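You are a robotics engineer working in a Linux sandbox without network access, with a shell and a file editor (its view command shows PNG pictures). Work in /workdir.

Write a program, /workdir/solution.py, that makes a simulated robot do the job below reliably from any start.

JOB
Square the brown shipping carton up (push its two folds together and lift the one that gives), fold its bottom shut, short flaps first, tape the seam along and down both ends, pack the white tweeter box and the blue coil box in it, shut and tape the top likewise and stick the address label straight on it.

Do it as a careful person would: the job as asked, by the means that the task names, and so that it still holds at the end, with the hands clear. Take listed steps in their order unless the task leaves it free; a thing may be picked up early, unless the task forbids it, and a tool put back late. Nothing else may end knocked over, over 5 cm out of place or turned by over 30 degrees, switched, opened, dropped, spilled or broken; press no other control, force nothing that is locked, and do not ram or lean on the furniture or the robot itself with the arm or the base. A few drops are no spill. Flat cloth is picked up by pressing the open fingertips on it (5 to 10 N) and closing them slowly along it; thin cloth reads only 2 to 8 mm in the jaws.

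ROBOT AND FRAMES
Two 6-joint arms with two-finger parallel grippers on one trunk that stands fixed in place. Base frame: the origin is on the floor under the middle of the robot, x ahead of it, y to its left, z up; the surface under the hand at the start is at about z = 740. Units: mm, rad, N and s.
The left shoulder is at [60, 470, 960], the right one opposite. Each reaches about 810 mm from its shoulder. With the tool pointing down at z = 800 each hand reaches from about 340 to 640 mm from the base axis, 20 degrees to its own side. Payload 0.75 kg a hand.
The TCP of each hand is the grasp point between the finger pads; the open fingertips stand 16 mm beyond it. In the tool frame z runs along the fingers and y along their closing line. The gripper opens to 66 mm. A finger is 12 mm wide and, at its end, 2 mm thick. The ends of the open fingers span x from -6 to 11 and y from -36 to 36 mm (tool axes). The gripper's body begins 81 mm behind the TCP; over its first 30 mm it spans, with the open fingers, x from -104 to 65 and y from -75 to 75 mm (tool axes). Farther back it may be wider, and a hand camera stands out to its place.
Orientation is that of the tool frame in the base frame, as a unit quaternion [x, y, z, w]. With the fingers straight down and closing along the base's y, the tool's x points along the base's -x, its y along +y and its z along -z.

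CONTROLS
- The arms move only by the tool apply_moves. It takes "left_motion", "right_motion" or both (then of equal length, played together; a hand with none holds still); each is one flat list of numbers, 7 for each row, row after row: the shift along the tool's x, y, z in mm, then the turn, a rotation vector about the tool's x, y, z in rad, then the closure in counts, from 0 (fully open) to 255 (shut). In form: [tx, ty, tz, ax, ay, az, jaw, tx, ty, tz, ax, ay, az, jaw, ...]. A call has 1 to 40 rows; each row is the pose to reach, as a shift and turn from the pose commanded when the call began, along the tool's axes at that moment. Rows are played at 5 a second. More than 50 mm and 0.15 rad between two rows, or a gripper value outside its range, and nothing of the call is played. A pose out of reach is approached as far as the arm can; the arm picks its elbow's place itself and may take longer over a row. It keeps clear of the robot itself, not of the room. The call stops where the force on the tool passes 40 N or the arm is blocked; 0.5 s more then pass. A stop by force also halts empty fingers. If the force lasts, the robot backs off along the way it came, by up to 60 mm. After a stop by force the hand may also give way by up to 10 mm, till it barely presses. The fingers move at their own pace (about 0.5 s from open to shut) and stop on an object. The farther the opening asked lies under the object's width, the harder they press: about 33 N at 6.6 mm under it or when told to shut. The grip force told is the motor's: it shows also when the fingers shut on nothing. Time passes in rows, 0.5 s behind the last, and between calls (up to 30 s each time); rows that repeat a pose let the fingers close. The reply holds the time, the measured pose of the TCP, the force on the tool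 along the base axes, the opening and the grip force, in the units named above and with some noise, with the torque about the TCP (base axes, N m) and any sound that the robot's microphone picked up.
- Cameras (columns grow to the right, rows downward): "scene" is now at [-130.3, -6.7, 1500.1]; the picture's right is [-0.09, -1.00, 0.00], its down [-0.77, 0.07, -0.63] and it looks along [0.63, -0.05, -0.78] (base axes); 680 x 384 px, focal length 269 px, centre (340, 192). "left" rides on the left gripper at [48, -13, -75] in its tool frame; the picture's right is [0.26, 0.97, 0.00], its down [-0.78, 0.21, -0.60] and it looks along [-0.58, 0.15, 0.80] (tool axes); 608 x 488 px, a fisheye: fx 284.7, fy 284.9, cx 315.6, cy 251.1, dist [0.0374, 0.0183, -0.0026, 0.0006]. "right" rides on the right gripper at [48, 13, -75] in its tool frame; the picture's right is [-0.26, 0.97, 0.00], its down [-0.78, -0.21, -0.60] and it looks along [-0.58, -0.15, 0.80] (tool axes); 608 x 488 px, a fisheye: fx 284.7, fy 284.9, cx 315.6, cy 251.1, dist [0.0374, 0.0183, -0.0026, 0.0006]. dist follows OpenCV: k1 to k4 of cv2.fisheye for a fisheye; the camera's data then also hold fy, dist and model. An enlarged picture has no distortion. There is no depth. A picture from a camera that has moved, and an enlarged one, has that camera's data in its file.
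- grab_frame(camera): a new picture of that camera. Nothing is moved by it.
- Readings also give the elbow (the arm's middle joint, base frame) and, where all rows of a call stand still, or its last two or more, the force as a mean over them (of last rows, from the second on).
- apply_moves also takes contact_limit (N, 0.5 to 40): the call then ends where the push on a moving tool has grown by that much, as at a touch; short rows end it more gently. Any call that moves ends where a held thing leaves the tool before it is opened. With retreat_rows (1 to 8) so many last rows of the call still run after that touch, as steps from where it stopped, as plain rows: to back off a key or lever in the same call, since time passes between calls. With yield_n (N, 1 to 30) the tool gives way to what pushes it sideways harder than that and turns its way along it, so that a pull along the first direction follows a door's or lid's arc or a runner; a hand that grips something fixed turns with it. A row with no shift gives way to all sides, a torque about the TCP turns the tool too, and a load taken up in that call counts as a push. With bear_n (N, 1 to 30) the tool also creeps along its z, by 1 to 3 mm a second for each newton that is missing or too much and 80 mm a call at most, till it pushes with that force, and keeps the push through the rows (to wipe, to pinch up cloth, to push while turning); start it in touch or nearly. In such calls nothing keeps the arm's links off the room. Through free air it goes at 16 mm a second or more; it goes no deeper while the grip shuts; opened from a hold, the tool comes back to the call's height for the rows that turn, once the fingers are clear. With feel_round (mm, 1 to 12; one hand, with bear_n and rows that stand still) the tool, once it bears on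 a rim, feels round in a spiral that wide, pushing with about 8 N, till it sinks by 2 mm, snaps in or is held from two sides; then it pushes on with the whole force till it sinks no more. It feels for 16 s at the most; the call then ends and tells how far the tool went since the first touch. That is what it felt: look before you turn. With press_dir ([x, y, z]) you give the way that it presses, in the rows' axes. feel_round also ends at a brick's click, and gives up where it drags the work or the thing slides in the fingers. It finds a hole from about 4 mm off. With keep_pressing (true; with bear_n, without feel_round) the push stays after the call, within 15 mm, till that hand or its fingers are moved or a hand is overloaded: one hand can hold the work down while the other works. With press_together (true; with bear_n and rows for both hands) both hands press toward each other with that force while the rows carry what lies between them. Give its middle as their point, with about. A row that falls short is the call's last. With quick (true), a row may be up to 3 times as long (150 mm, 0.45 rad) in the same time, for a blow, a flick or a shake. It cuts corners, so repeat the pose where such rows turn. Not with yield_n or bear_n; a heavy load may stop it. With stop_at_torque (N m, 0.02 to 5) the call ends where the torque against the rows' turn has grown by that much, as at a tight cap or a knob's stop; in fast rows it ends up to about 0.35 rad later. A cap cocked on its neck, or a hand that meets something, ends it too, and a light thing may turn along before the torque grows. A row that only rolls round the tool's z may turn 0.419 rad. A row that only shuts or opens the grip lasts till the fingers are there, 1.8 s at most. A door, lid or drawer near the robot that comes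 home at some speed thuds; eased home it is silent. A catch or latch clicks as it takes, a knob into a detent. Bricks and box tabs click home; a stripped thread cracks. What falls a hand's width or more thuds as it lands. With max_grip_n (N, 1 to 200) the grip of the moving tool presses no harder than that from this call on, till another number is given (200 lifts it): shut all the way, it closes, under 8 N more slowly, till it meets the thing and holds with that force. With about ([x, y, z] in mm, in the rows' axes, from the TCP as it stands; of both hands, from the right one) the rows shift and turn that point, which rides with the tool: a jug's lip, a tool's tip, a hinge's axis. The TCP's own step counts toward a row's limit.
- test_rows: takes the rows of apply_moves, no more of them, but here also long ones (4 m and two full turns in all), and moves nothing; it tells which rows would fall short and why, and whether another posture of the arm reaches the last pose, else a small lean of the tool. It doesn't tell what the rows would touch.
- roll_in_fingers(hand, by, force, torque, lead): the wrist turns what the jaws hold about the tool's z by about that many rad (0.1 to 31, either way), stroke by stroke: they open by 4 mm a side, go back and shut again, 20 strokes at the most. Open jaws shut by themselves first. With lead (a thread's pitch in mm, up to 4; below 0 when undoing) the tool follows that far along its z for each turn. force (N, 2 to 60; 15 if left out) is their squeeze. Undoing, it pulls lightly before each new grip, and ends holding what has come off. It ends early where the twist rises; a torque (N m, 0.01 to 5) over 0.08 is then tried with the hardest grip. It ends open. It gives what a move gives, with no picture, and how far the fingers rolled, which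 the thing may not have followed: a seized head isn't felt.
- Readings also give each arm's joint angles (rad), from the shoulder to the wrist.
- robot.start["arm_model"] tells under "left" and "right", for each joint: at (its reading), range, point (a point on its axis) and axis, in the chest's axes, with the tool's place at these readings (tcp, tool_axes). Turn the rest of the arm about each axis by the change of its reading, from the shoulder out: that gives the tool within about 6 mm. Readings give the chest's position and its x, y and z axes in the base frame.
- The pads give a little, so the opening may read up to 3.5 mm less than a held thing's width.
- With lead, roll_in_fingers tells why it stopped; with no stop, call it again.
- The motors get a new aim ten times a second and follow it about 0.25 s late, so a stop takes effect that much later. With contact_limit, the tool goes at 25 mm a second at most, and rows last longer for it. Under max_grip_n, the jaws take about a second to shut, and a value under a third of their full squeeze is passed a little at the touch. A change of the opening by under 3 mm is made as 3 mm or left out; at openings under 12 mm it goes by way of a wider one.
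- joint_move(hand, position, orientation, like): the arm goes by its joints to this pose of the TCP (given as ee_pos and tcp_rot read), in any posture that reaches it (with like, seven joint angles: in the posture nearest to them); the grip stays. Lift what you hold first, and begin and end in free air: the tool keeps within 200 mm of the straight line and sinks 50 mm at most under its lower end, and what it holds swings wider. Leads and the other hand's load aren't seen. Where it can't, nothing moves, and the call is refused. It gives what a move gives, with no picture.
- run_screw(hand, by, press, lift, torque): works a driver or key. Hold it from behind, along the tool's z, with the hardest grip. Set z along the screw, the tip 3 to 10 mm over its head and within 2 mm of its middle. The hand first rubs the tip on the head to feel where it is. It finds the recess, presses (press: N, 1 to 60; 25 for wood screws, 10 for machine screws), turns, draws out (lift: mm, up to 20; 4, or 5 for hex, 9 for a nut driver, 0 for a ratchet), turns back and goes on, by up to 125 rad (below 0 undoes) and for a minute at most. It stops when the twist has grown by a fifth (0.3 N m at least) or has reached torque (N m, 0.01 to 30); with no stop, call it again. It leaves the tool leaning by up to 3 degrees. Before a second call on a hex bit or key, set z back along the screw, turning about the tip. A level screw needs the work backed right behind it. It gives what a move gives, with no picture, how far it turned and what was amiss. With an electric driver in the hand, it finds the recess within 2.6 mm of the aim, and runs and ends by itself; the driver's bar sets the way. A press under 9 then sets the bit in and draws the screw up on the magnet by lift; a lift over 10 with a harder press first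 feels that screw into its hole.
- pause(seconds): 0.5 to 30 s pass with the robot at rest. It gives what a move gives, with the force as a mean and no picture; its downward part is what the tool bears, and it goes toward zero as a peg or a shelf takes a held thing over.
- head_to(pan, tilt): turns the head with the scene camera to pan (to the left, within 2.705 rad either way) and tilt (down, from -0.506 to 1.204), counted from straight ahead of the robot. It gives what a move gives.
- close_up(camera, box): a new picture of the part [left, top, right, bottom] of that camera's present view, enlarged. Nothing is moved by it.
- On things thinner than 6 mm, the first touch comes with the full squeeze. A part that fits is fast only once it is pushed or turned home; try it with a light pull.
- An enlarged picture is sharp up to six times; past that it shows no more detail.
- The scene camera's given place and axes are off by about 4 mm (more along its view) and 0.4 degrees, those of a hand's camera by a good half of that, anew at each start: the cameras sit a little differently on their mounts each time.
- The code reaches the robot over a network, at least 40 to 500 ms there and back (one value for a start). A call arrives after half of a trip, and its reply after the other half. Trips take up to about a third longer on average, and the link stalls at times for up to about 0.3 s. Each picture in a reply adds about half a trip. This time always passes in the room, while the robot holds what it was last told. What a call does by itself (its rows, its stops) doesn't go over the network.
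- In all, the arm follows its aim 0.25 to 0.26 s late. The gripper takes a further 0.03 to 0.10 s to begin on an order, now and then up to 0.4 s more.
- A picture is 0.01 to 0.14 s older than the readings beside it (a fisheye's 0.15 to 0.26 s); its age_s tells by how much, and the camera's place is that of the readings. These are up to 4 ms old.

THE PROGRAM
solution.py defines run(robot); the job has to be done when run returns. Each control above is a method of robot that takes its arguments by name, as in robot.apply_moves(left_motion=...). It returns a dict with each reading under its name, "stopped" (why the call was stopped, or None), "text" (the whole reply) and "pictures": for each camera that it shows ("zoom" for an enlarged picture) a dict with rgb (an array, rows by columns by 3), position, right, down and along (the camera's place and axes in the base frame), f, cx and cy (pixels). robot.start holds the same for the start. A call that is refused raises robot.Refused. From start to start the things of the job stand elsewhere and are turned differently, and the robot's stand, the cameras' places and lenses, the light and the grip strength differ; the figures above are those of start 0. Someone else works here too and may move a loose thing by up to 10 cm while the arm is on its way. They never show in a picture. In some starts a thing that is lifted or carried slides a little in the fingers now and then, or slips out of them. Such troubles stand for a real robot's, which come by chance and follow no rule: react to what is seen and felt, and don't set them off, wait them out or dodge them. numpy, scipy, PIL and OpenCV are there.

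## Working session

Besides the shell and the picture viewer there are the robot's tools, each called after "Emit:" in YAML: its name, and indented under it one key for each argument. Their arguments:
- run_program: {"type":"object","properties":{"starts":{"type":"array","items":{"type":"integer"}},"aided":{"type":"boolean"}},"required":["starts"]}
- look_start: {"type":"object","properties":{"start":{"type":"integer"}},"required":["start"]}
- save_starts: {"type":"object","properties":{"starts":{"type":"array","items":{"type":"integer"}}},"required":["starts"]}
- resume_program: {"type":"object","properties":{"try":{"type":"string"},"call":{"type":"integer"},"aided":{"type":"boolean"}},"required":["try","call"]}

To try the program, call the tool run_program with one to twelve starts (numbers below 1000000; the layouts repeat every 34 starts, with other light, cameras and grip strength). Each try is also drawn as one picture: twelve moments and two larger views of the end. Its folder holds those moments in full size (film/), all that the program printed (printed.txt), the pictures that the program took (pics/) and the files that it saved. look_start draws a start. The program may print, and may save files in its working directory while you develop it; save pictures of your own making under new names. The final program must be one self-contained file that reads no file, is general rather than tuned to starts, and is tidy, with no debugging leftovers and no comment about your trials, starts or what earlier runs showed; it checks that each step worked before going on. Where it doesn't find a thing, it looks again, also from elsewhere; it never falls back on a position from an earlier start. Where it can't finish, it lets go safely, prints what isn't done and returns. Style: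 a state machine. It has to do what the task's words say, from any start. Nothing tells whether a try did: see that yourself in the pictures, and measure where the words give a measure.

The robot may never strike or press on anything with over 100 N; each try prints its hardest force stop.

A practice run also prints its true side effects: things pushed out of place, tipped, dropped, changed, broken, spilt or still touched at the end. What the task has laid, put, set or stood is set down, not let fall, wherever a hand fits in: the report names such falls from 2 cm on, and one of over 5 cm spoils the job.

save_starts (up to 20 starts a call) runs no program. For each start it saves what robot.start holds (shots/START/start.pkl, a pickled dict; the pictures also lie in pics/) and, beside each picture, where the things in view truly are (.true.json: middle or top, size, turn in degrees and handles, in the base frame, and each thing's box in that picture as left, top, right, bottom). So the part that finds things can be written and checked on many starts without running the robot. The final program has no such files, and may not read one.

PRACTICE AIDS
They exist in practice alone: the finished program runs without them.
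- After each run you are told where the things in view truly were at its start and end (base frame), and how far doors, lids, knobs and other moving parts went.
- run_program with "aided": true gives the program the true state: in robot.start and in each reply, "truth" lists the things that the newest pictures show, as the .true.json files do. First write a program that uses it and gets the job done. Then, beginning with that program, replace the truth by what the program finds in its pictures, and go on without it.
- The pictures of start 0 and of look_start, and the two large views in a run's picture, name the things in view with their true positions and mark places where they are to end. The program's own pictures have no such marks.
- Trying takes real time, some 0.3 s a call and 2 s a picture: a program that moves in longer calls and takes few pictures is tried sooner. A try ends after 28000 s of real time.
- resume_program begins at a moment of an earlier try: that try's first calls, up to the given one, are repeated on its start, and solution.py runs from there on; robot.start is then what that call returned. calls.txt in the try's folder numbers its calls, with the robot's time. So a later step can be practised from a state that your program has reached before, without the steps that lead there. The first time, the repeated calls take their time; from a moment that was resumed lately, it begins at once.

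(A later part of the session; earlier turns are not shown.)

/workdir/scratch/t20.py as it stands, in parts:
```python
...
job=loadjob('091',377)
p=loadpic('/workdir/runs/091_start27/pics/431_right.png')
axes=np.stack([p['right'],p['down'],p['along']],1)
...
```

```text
truly, at the start (base frame, mm): white tweeter box middle [420.0, 30.0, 769.0], turned -105.0 degrees; brown shipping carton inside top [485.0, -270.0, 818.0], turned -104.0 degrees; blue coil box middle [399.0, -57.0, 765.0], turned -101.0 degrees; address label middle [568.0, 2.0, 815.0], turned -77.0 degrees; orange parts tray middle [409.0, -13.0, 746.0], turned -103.0 degrees; brown shipping carton back bottom flap middle [407.0, -405.0, 751.0], turned to 0.0 degrees (shut 90.0, open 0.0); brown shipping carton back wall middle [494.0, -426.0, 751.0], turned to 178.0 degrees (shut 90.0, open 0.0); brown shipping carton right bottom flap middle [403.0, -440.0, 744.0], turned to -0.0 degrees (shut 90.0, open 0.0); brown shipping carton front bottom flap middle [442.0, -260.0, 742.0], turned to 0.0 degrees (shut 90.0, open 0.0); brown shipping carton left bottom flap middle [454.0, -226.0, 748.0], turned to 0.0 degrees (shut 90.0, open 0.0); brown shipping carton left wall middle [537.0, -246.0, 748.0], turned to 2.0 degrees (shut 90.0, open 0.0); brown shipping carton back top flap middle [580.0, -447.0, 751.0], turned to 0.0 degrees (shut 90.0, open 0.0); label feeder middle [593.0, 8.0, 777.0], turned -77.0 degrees; brown shipping carton front top flap middle [615.0, -301.0, 742.0], turned to 0.0 degrees (shut 90.0, open 0.0); brown shipping carton left top flap middle [620.0, -266.0, 748.0], turned to 0.0 degrees (shut 90.0, open 0.0); red tape gun middle [543.0, -698.0, 769.0], turned -12.0 degrees
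truly, at the end (base frame, mm): brown shipping carton middle [430.0, -214.0, 792.0], turned -78.0 degrees; address label middle [332.0, -234.0, 845.0], turned -169.0 degrees; lid middle [-30.0, -730.0, 973.0], turned 90.0 degrees; spray can middle [-30.0, -730.0, 889.0], turned 90.0 degrees; red tape gun middle [540.0, -699.0, 769.0], turned -12.0 degrees; orange parts tray middle [413.0, -8.0, 746.0], turned -103.0 degrees; glue bottle middle [-30.0, -930.0, 887.0], turned -180.0 degrees; brown shipping carton left wall middle [332.0, -120.0, 792.0], turned to 90.2 degrees (shut 90.0, open 0.0); brown shipping carton left top flap middle [340.0, -157.0, 839.0], turned to 90.0 degrees (shut 90.0, open 0.0)
truly, parts that move: brown shipping carton back bottom flap turns from 90 (shut) to 0 (open) degrees: 0 at the start, -32.3 to 90.3 on the way, 90 at the end; brown shipping carton back wall turns from 90 (shut) to 0 (open) degrees: 178 at the start, 45 to 178 on the way, 89.8 at the end; brown shipping carton right bottom flap turns from 90 (shut) to 0 (open) degrees: -0 at the start, -0 to 156.2 on the way, 89.7 at the end; brown shipping carton front bottom flap turns from 90 (shut) to 0 (open) degrees: 0 at the start, 0 to 90.3 on the way, 90 at the end; brown shipping carton left bottom flap turns from 90 (shut) to 0 (open) degrees: 0 at the start, 0 to 159.5 on the way, 89.7 at the end; brown shipping carton left wall turns from 90 (shut) to 0 (open) degrees: 2 at the start, 2 to 135 on the way, 90.2 at the end; brown shipping carton back top flap turns from 90 (shut) to 0 (open) degrees: 0 at the start, -32.7 to 90.4 on the way, 90.3 at the end; brown shipping carton front top flap turns from 90 (shut) to 0 (open) degrees: 0 at the start, -1 to 90.5 on the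 way, 90.1 at the end
pack: the blue box has slipped
The job is done.

start 331: the program ran to its end; ended at 2183 s after 920 calls; force stops 0; side effects: none; picture: runs/156_start331/film.png
truly, at the start (base frame, mm): brown shipping carton middle [420.0, -355.0, 742.0], turned -90.0 degrees; white tweeter box middle [311.0, -151.0, 769.0], turned 88.0 degrees; brown shipping carton inside top [376.0, -355.0, 818.0], turned -90.0 degrees; blue coil box middle [311.0, -61.0, 765.0], turned 92.0 degrees; address label middle [499.0, -25.0, 815.0], turned -90.0 degrees; orange parts tray middle [311.0, -106.0, 746.0], turned 90.0 degrees; brown shipping carton back bottom flap middle [331.0, -505.0, 751.0], turned to 0.0 degrees (shut 90.0, open 0.0); brown shipping carton back wall middle [420.0, -505.0, 751.0], turned to 178.0 degrees (shut 90.0, open 0.0); brown shipping carton front bottom flap middle [331.0, -355.0, 742.0], turned to 0.0 degrees (shut 90.0, open 0.0); label feeder middle [525.0, -25.0, 777.0], turned -90.0 degrees; brown shipping carton left bottom flap middle [335.0, -320.0, 748.0], turned to 0.0 degrees (shut 90.0, open 0.0); brown shipping carton left wall middle [420.0, -320.0, 748.0], turned to 2.0 degrees (shut 90.0, open 0.0); brown shipping carton back top flap middle [509.0, -505.0, 751.0], turned to 0.0 degrees (shut 90.0, open 0.0); brown shipping carton front top flap middle [509.0, -355.0, 742.0], turned to 0.0 degrees (shut 90.0, open 0.0); red tape gun middle [430.0, -705.0, 769.0], turned 5.0 degrees; brown shipping carton left top flap middle [505.0, -320.0, 748.0], turned to 0.0 degrees (shut 90.0, open 0.0)
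truly, at the end (base frame, mm): brown shipping carton middle [393.0, -316.0, 792.0], turned -93.0 degrees; address label middle [292.0, -314.0, 845.0], turned 176.0 degrees; red tape gun middle [432.0, -703.0, 769.0], turned 5.0 degrees; brown shipping carton right wall middle [310.0, -425.0, 792.0], turned to 88.2 degrees (shut 90.0, open 0.0); brown shipping carton right top flap middle [311.0, -387.0, 839.0], turned to 90.0 degrees (shut 90.0, open 0.0); lid middle [-130.0, -780.0, 973.0], turned 90.0 degrees
truly, parts that move: brown shipping carton back bottom flap turns from 90 (shut) to 0 (open) degrees: 0 at the start, -30.4 to 90.4 on the way, 90 at the end; brown shipping carton back wall turns from 90 (shut) to 0 (open) degrees: 178 at the start, 45 to 178 on the way, 91.8 at the end; brown shipping carton front bottom flap turns from 90 (shut) to 0 (open) degrees: 0 at the start, 0 to 90.3 on the way, 90 at the end; brown shipping carton left bottom flap turns from 90 (shut) to 0 (open) degrees: 0 at the start, 0 to 160.5 on the way, 89.7 at the end; brown shipping carton left wall turns from 90 (shut) to 0 (open) degrees: 2 at the start, 2 to 135 on the way, 88.2 at the end; brown shipping carton back top flap turns from 90 (shut) to 0 (open) degrees: 0 at the start, -31.3 to 90.3 on the way, 90.3 at the end; brown shipping carton front top flap turns from 90 (shut) to 0 (open) degrees: 0 at the start, -3.2 to 90.3 on the way, 90 at the end; brown shipping carton left top flap turns from 90 (shut) to 0 (open) degrees: 0 at the start, 0 to 157.4 on the way, 90 at the end
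The job is done.

start 332: the program ran to its end; ended at 1975 s after 912 calls; force stops 0; side effects: none; picture: runs/156_start332/film.png
truly, at the start (base frame, mm): brown shipping carton middle [393.0, -358.0, 742.0], turned -110.0 degrees; white tweeter box middle [338.0, -11.0, 769.0], turned -75.0 degrees; brown shipping carton inside top [352.0, -343.0, 818.0], turned -110.0 degrees; blue coil box middle [364.0, -97.0, 765.0], turned -71.0 degrees; address label middle [519.0, 7.0, 815.0], turned -86.0 degrees; orange parts tray middle [351.0, -54.0, 746.0], turned -73.0 degrees; brown shipping carton back wall middle [341.0, -499.0, 751.0], turned to 178.0 degrees (shut 90.0, open 0.0); brown shipping carton back top flap middle [424.0, -530.0, 751.0], turned to 0.0 degrees (shut 90.0, open 0.0); label feeder middle [545.0, 9.0, 777.0], turned -86.0 degrees; brown shipping carton front top flap middle [477.0, -389.0, 742.0], turned to 0.0 degrees (shut 90.0, open 0.0); brown shipping carton back bottom flap middle [258.0, -468.0, 751.0], turned to 0.0 degrees (shut 90.0, open 0.0); brown shipping carton left wall middle [406.0, -326.0, 748.0], turned to 2.0 degrees (shut 90.0, open 0.0); brown shipping carton left top flap middle [485.0, -355.0, 748.0], turned to 0.0 degrees (shut 90.0, open 0.0); brown shipping carton front bottom flap middle [310.0, -327.0, 742.0], turned to 0.0 degrees (shut 90.0, open 0.0); brown shipping carton left bottom flap middle [326.0, -296.0, 748.0], turned to 0.0 degrees (shut 90.0, open 0.0); red tape gun middle [482.0, -689.0, 769.0], turned -1.0 degrees
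truly, at the end (base frame, mm): brown shipping carton middle [452.0, -272.0, 792.0], turned -87.0 degrees; address label middle [352.0, -282.0, 845.0], turned -179.0 degrees; red tape gun middle [480.0, -689.0, 769.0], turned -1.0 degrees; orange parts tray middle [351.0, -55.0, 746.0], turned -73.0 degrees; lid middle [-130.0, -730.0, 973.0], turned 90.0 degrees
truly, parts that move: brown shipping carton back wall turns from 90 (shut) to 0 (open) degrees: 178 at the start, 45 to 178 on the way, 90.2 at the end; brown shipping carton back top flap turns from 90 (shut) to 0 (open) degrees: 0 at the start, -29.9 to 90.3 on the way, 90.3 at the end; brown shipping carton front top flap turns from 90 (shut) to 0 (open) degrees: 0 at the start, -3.9 to 90.4 on the way, 90.1 at the end; brown shipping carton back bottom flap turns from 90 (shut) to 0 (open) degrees: 0 at the start, -31.5 to 90.3 on the way, 90 at the end; brown shipping carton left wall turns from 90 (shut) to 0 (open) degrees: 2 at the start, 2 to 135 on the way, 89.8 at the end; brown shipping carton left top flap turns from 90 (shut) to 0 (open) degrees: 0 at the start, 0 to 158.9 on the way, 90 at the end; brown shipping carton front bottom flap turns from 90 (shut) to 0 (open) degrees: 0 at the start, 0 to 90.4 on the way, 90 at the end; brown shipping carton left bottom flap turns from 90 (shut) to 0 (open) degrees: 0 at the start, 0 to 160.1 on the way, 89.7 at the end
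take_gun: the right hand has lost what it held
The job is done.

start 333: the program ran to its end; ended at 1916 s after 847 calls; force stops 0; side effects: none; picture: runs/156_start333/film.png
truly, at the start (base frame, mm): brown shipping carton middle [383.0, -249.0, 742.0], turned -73.0 degrees; white tweeter box middle [339.0, 22.0, 769.0], turned 93.0 degrees; brown shipping carton inside top [340.0, -262.0, 818.0], turned -73.0 degrees; blue coil box middle [330.0, 111.0, 765.0], turned 97.0 degrees; address label middle [507.0, 14.0, 815.0], turned -123.0 degrees; brown shipping carton front bottom flap middle [298.0, -275.0, 742.0], turned to 0.0 degrees (shut 90.0, open 0.0); brown shipping carton back bottom flap middle [343.0, -418.0, 751.0], turned to 0.0 degrees (shut 90.0, open 0.0); brown shipping carton left bottom flap middle [291.0, -241.0, 748.0], turned to 0.0 degrees (shut 90.0, open 0.0); brown shipping carton back wall middle [427.0, -392.0, 751.0], turned to 178.0 degrees (shut 90.0, open 0.0); brown shipping carton left wall middle [372.0, -215.0, 748.0], turned to 2.0 degrees (shut 90.0, open 0.0); brown shipping carton front top flap middle [467.0, -222.0, 742.0], turned to 0.0 degrees (shut 90.0, open 0.0); brown shipping carton left top flap middle [453.0, -190.0, 748.0], turned to 0.0 degrees (shut 90.0, open 0.0); brown shipping carton back top flap middle [512.0, -365.0, 751.0], turned to 0.0 degrees (shut 90.0, open 0.0); orange parts tray middle [335.0, 66.0, 746.0], turned 95.0 degrees; red tape gun middle [460.0, -595.0, 769.0], turned 10.0 degrees; label feeder middle [529.0, -1.0, 777.0], turned -123.0 degrees
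truly, at the end (base frame, mm): brown shipping carton middle [421.0, -189.0, 792.0], turned -93.0 degrees; address label middle [322.0, -181.0, 845.0], turned 177.0 degrees; orange parts tray middle [336.0, 64.0, 746.0], turned 96.0 degrees; red tape gun middle [458.0, -595.0, 769.0], turned 10.0 degrees; brown shipping carton left wall middle [351.0, -73.0, 792.0], turned to 90.2 degrees (shut 90.0, open 0.0); brown shipping carton left top flap middle [348.0, -111.0, 839.0], turned to 90.0 degrees (shut 90.0, open 0.0); lid middle [-130.0, -730.0, 973.0], turned 90.0 degrees
truly, parts that move: brown shipping carton front bottom flap turns from 90 (shut) to 0 (open) degrees: 0 at the start, 0 to 90.4 on the way, 90 at the end; brown shipping carton back bottom flap turns from 90 (shut) to 0 (open) degrees: 0 at the start, -31.5 to 90.3 on the way, 90 at the end; brown shipping carton left bottom flap turns from 90 (shut) to 0 (open) degrees: 0 at the start, 0 to 160 on the way, 89.7 at the end; brown shipping carton back wall turns from 90 (shut) to 0 (open) degrees: 178 at the start, 45 to 178 on the way, 89.8 at the end; brown shipping carton left wall turns from 90 (shut) to 0 (open) degrees: 2 at the start, 2 to 135 on the way, 90.2 at the end; brown shipping carton front top flap turns from 90 (shut) to 0 (open) degrees: 0 at the start, -3.3 to 90.4 on the way, 90.1 at the end; brown shipping carton left top flap turns from 90 (shut) to 0 (open) degrees: 0 at the start, 0 to 160.5 on the way, 90 at the end; brown shipping carton back top flap turns from 90 (shut) to 0 (open) degrees: 0 at the start, -32.1 to 90.3 on the way, 90.3 at the end
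The job is done.

start 334: the program ran to its end; ended at 1986 s after 878 calls; force stops 0; side effects: none; picture: runs/156_start334/film.png
truly, at the start (base frame, mm): brown shipping carton middle [389.0, -291.0, 742.0], turned -93.0 degrees; white tweeter box middle [357.0, 91.0, 769.0], turned -98.0 degrees; brown shipping carton inside top [344.0, -288.0, 818.0], turned -93.0 degrees; blue coil box middle [347.0, 1.0, 765.0], turned -94.0 degrees; address label middle [502.0, 72.0, 815.0], turned -73.0 degrees; brown shipping carton left wall middle [391.0, -256.0, 748.0], turned to 2.0 degrees (shut 90.0, open 0.0); brown shipping carton left bottom flap middle [306.0, -251.0, 748.0], turned to 0.0 degrees (shut 90.0, open 0.0); brown shipping carton front bottom flap middle [300.0, -285.0, 742.0], turned to 0.0 degrees (shut 90.0, open 0.0); brown shipping carton back wall middle [380.0, -440.0, 751.0], turned to 178.0 degrees (shut 90.0, open 0.0); brown shipping carton back bottom flap middle [291.0, -435.0, 751.0], turned to 0.0 degrees (shut 90.0, open 0.0); orange parts tray middle [352.0, 46.0, 746.0], turned -96.0 degrees; brown shipping carton left top flap middle [475.0, -261.0, 748.0], turned to 0.0 degrees (shut 90.0, open 0.0); brown shipping carton front top flap middle [477.0, -296.0, 742.0], turned to 0.0 degrees (shut 90.0, open 0.0); brown shipping carton back top flap middle [469.0, -445.0, 751.0], turned to 0.0 degrees (shut 90.0, open 0.0); label feeder middle [527.0, 80.0, 777.0], turned -73.0 degrees; red tape gun middle [418.0, -614.0, 769.0], turned -11.0 degrees
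truly, at the end (base frame, mm): brown shipping carton middle [429.0, -192.0, 792.0], turned -94.0 degrees; address label middle [329.0, -187.0, 845.0], turned 175.0 degrees; red tape gun middle [421.0, -614.0, 769.0], turned -11.0 degrees; orange parts tray middle [354.0, 46.0, 746.0], turned -98.0 degrees; brown shipping carton left wall middle [360.0, -76.0, 792.0], turned to 88.7 degrees (shut 90.0, open 0.0); brown shipping carton left top flap middle [358.0, -114.0, 839.0], turned to 90.0 degrees (shut 90.0, open 0.0); label feeder middle [527.0, 80.0, 777.0], turned -73.0 degrees; lid middle [-130.0, -730.0, 973.0], turned 90.0 degrees
truly, parts that move: brown shipping carton left wall turns from 90 (shut) to 0 (open) degrees: 2 at the start, 2 to 135 on the way, 88.7 at the end; brown shipping carton left bottom flap turns from 90 (shut) to 0 (open) degrees: 0 at the start, 0 to 160.2 on the way, 89.7 at the end; brown shipping carton front bottom flap turns from 90 (shut) to 0 (open) degrees: 0 at the start, 0 to 90.3 on the way, 90 at the end; brown shipping carton back wall turns from 90 (shut) to 0 (open) degrees: 178 at the start, 45 to 178 on the way, 91.3 at the end; brown shipping carton back bottom flap turns from 90 (shut) to 0 (open) degrees: 0 at the start, -32.1 to 90.3 on the way, 90 at the end; brown shipping carton left top flap turns from 90 (shut) to 0 (open) degrees: 0 at the start, 0 to 158 on the way, 90 at the end; brown shipping carton front top flap turns from 90 (shut) to 0 (open) degrees: 0 at the start, -3.2 to 90.3 on the way, 90 at the end; brown shipping carton back top flap turns from 90 (shut) to 0 (open) degrees: 0 at the start, -30.7 to 90.3 on the way, 90.3 at the end
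The job is done.
```

```bash
cd /workdir; cat tools/tapes.py; echo ----; cat tools/boxin.py; ls runs/156_start323/film
```

```text
"""tapes.py RUN... : the tape-check pictures of each run in a row"""
import sys,glob,json,cv2,numpy as np,re
rows=[]
for r in sys.argv[1:]:
    calls=open(r+'/calls.txt').read()
    fs=sorted(glob.glob(r+'/pics/*_right.json'),key=lambda f:int(f.split('/')[-1].split('_')[0]));ims=[];prev=None
    for f in fs:
        c=json.load(open(f));p,a=np.array(c['position']),np.array(c['along']);n=int(f.split('/')[-1].split('_')[0])
        if n>200 and 0.55<a[1]<0.72 and -0.8<a[2]<-0.68 and p[1]<-360 and c["right"][0]<-0.75 and (abs(p[2]-1008)<14 or abs(p[2]-1083)<14):
            im=cv2.imread(f.replace('.json','.png'))[110:360,170:470].copy();cv2.putText(im,'%s:%d'%(r[-3:],n),(2,16),0,0.6,(0,0,255),2);ims.append(im)
        if '-v' in sys.argv: print(n,p.round(),a.round(2))
    rows+=ims[:-3] if 'done.' in open(r+'/printed.txt').read() else ims
rows=[cv2.resize(i,(186,155),interpolation=cv2.INTER_AREA) for i in rows];rows+=[rows[0]*0]*(-len(rows)%8)
cv2.imwrite('/workdir/scratch/m.png',np.vstack([np.hstack(rows[k:k+8]) for k in range(0,len(rows),8)]))
----
"""where the blue box stands in the carton at the start of the short flaps"""
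from lib import *
import glob as gl, re
ims=[]
for r in sorted(sum((gl.glob('/workdir/runs/%s*'%a) for a in sys.argv[1:]),[])):
    L=open(r+'/log.txt').read().split('\n'); on=False; last=None
    for l in L:
        if l.startswith('STATE'):
            if on: break
            on=l.split()[1]=='fold_short2'
        if on and l.startswith('  see') and 'carton' in l: last=l.split()[1]
    if not last: continue
    thing,pics,others,f=loadfit(r.split('/')[-1],last)
    fr=Frame(f.values); model=lambda v: (box('blue',v[:3],v[3]),pics)
    fs=[fit(model,vec(*fr(a,c)[:2],fr.yaw+b,TABLE+52),vec(8,8,8,8),[],(30,20,14,8,5,4)) for a in (-8,8) for c in (10,25) for b in (0,180)]
    g=max(fs,key=lambda x:x.count*x.share); d=at(g.values,0)-at(f.values,0)
    print(r[-3:],'u %.0f v %.0f yaw %.0f  %.2f/%d'%(d@fr.u,d@fr.v,wrap(g.values[2]-fr.yaw,180),g.share,g.count),'floor %.0f'%g.values[3])
    ims+=[fitin(wire(p,model(g.values)[0]),330,260) for p in pics]
mont(ims,3,1)
00_0s.png
01_39s.png
02_105s.png
03_235s.png
04_409s.png
05_722s.png
06_908s.png
07_1123s.png
08_1315s.png
09_1808s.png
10_2114s.png
11_2428s.png
```

```bash
cd /workdir && python3 tools/tapes.py runs/156_* && cp scratch/m.png scratch/tapes156.png && python3 - <<'E'
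import glob,json,cv2,numpy as np,re
# the pictures of the new flap check on the top end (left camera, then right camera, two calls in a row, blue in view), and the last scene close-up
A=[];B=[]
for r in sorted(glob.glob('/workdir/runs/156_*')):
    calls={int(l.split()[0]):l.split()[3] for l in open(r+'/calls.txt') if l[0].isdigit()}
    P={int(f.split('/')[-1].split('_')[0]):f for f in glob.glob(r+'/pics/*.png') if '000_' not in f}
    pairs=[n for n in sorted(P) if P[n].endswith('left.png') and P.get(n+1,'').endswith('right.png') and n-1 not in P and n>150]
    n=pairs[-1]; im=cv2.imread(P[n])[:300,60:608].copy(); cv2.putText(im,'%s:%d (%d)'%(r[-3:],n,len(pairs)),(2,290),0,0.9,(0,255,255),2); A.append(cv2.resize(im,None,fx=.68,fy=.68,interpolation=cv2.INTER_AREA))
    im=cv2.imread(sorted(glob.glob(r+'/film/*.png'))[-1]); B.append(im)
print(B[0].shape)
cv2.imwrite('/workdir/scratch/in156.png',np.vstack([np.hstack(A[k:k+4]) for k in (0,4,8)]))
B=[cv2.resize(b,(500,int(500*b.shape[0]/b.shape[1])),interpolation=cv2.INTER_AREA) for b in B]
cv2.imwrite('/workdir/scratch/end156.png',np.vstack([np.hstack(B[k:k+3]) for k in (0,3,6,9)]))
E
```

```text
(400, 640, 3)
```

View /workdir/scratch/tapes156.png

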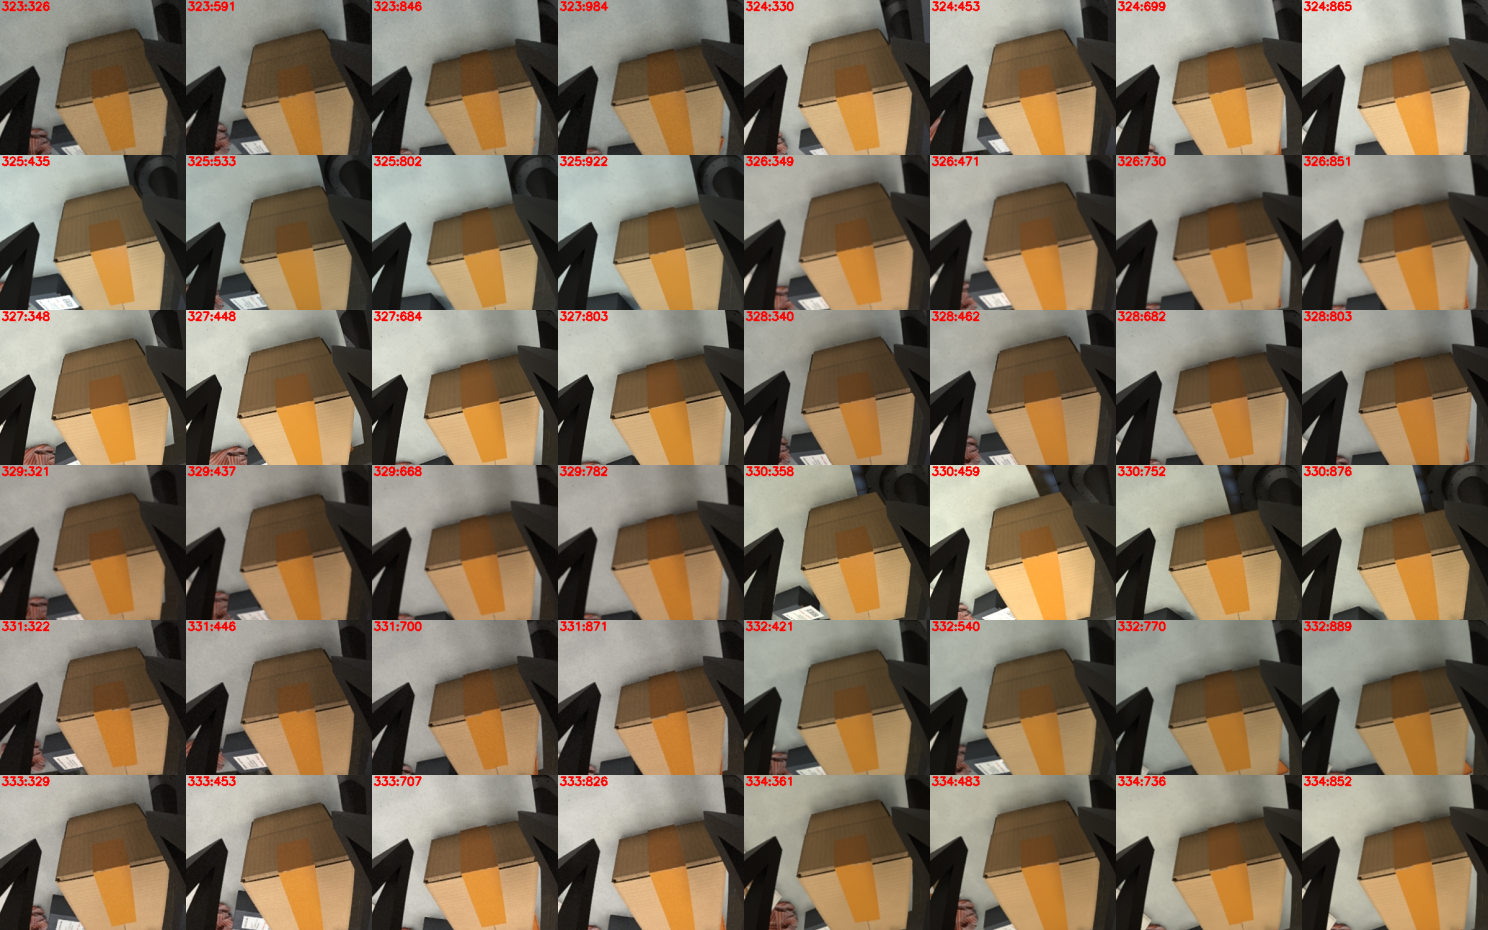

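View /workdir/scratch/in156.png

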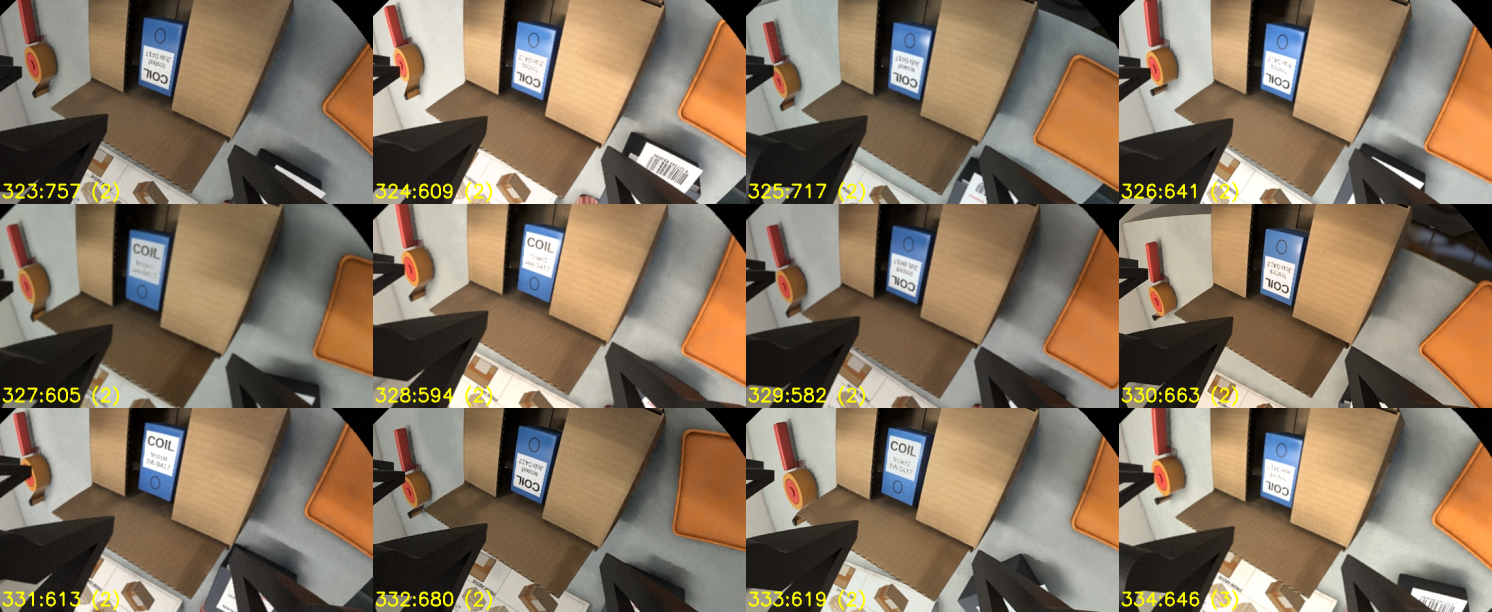

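View /workdir/scratch/end156.png

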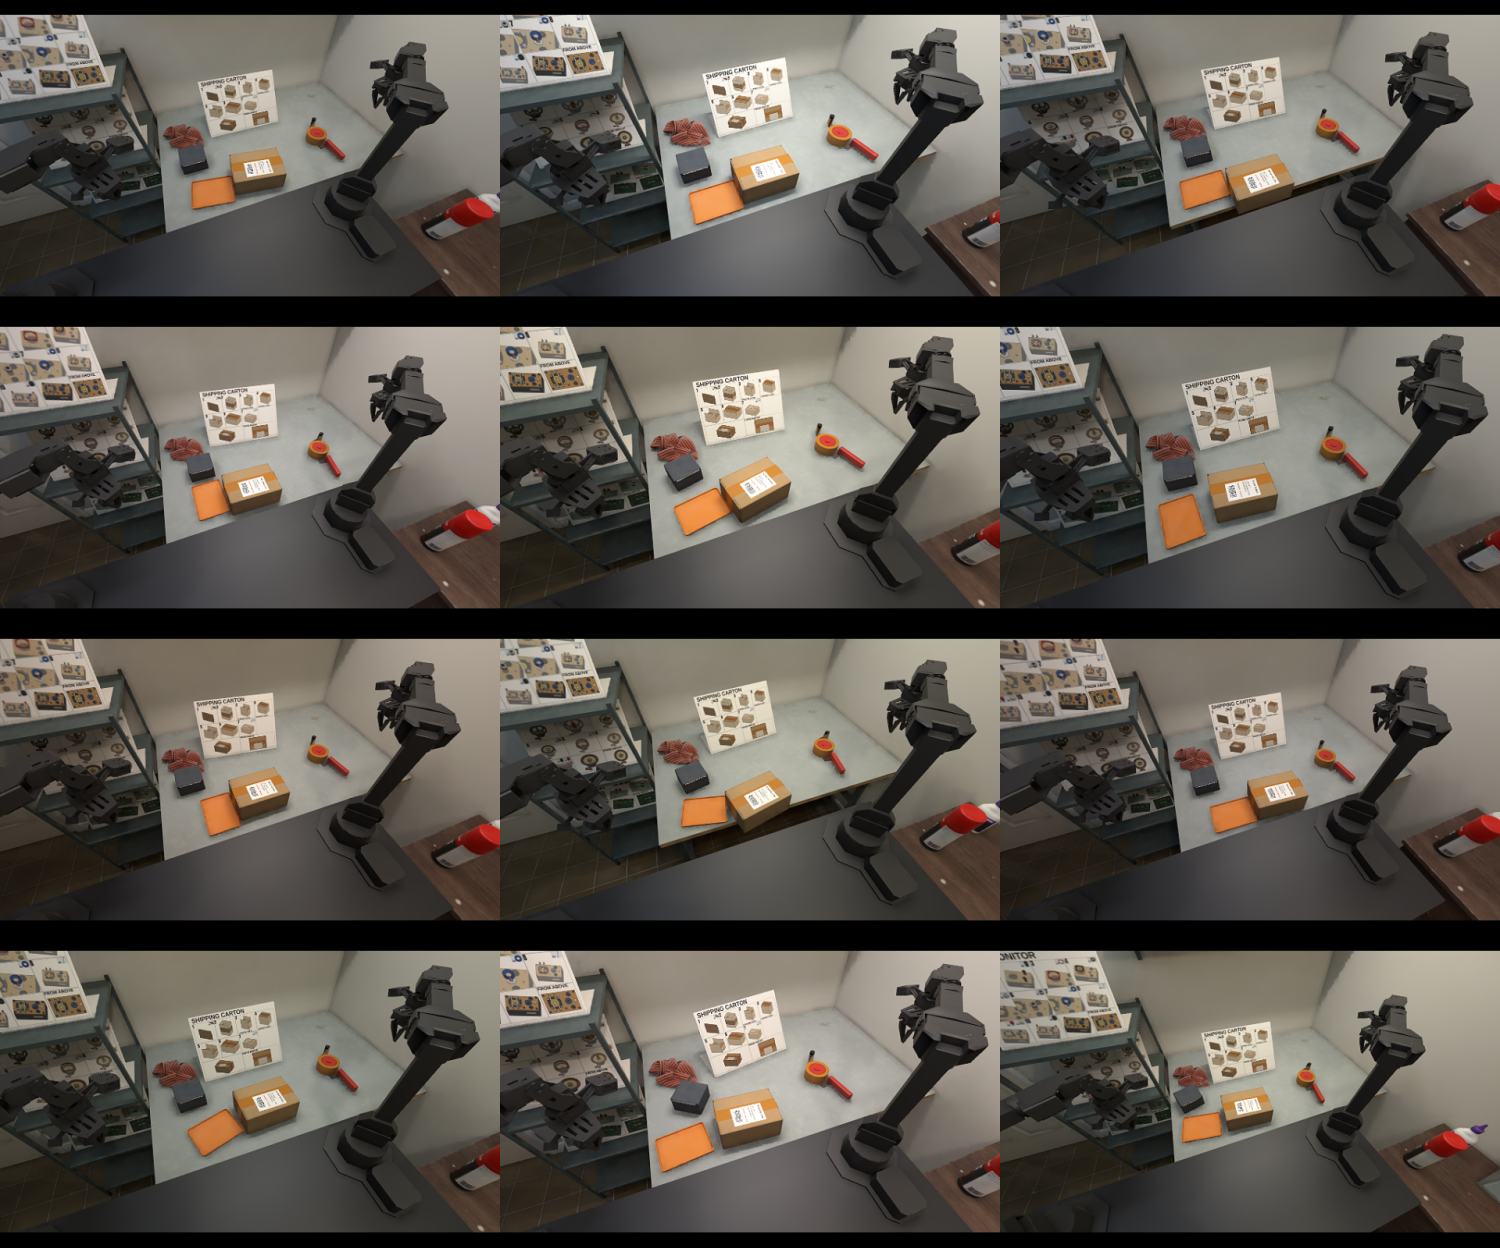

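```bash
cd /workdir && cmp solution.py runs/156_start323/solution.py && echo "solution.py is the file that ran" && grep -v "job is done" runs/156_*/printed.txt | cut -c1-120
```

```text
solution.py is the file that ran
runs/156_start323/printed.txt:take_gun: the right hand has lost what it held
runs/156_start323/printed.txt:tape: stopped in row 7 (right hand): the held thing left the tool; the commanded pose is n
runs/156_start325/printed.txt:tape: the right hand has lost what it held
runs/156_start325/printed.txt:fetch_gun: the right hand has lost what it held
runs/156_start325/printed.txt:pack: the blue box has slipped
runs/156_start330/printed.txt:pack: the blue box has slipped
runs/156_start332/printed.txt:take_gun: the right hand has lost what it held
```

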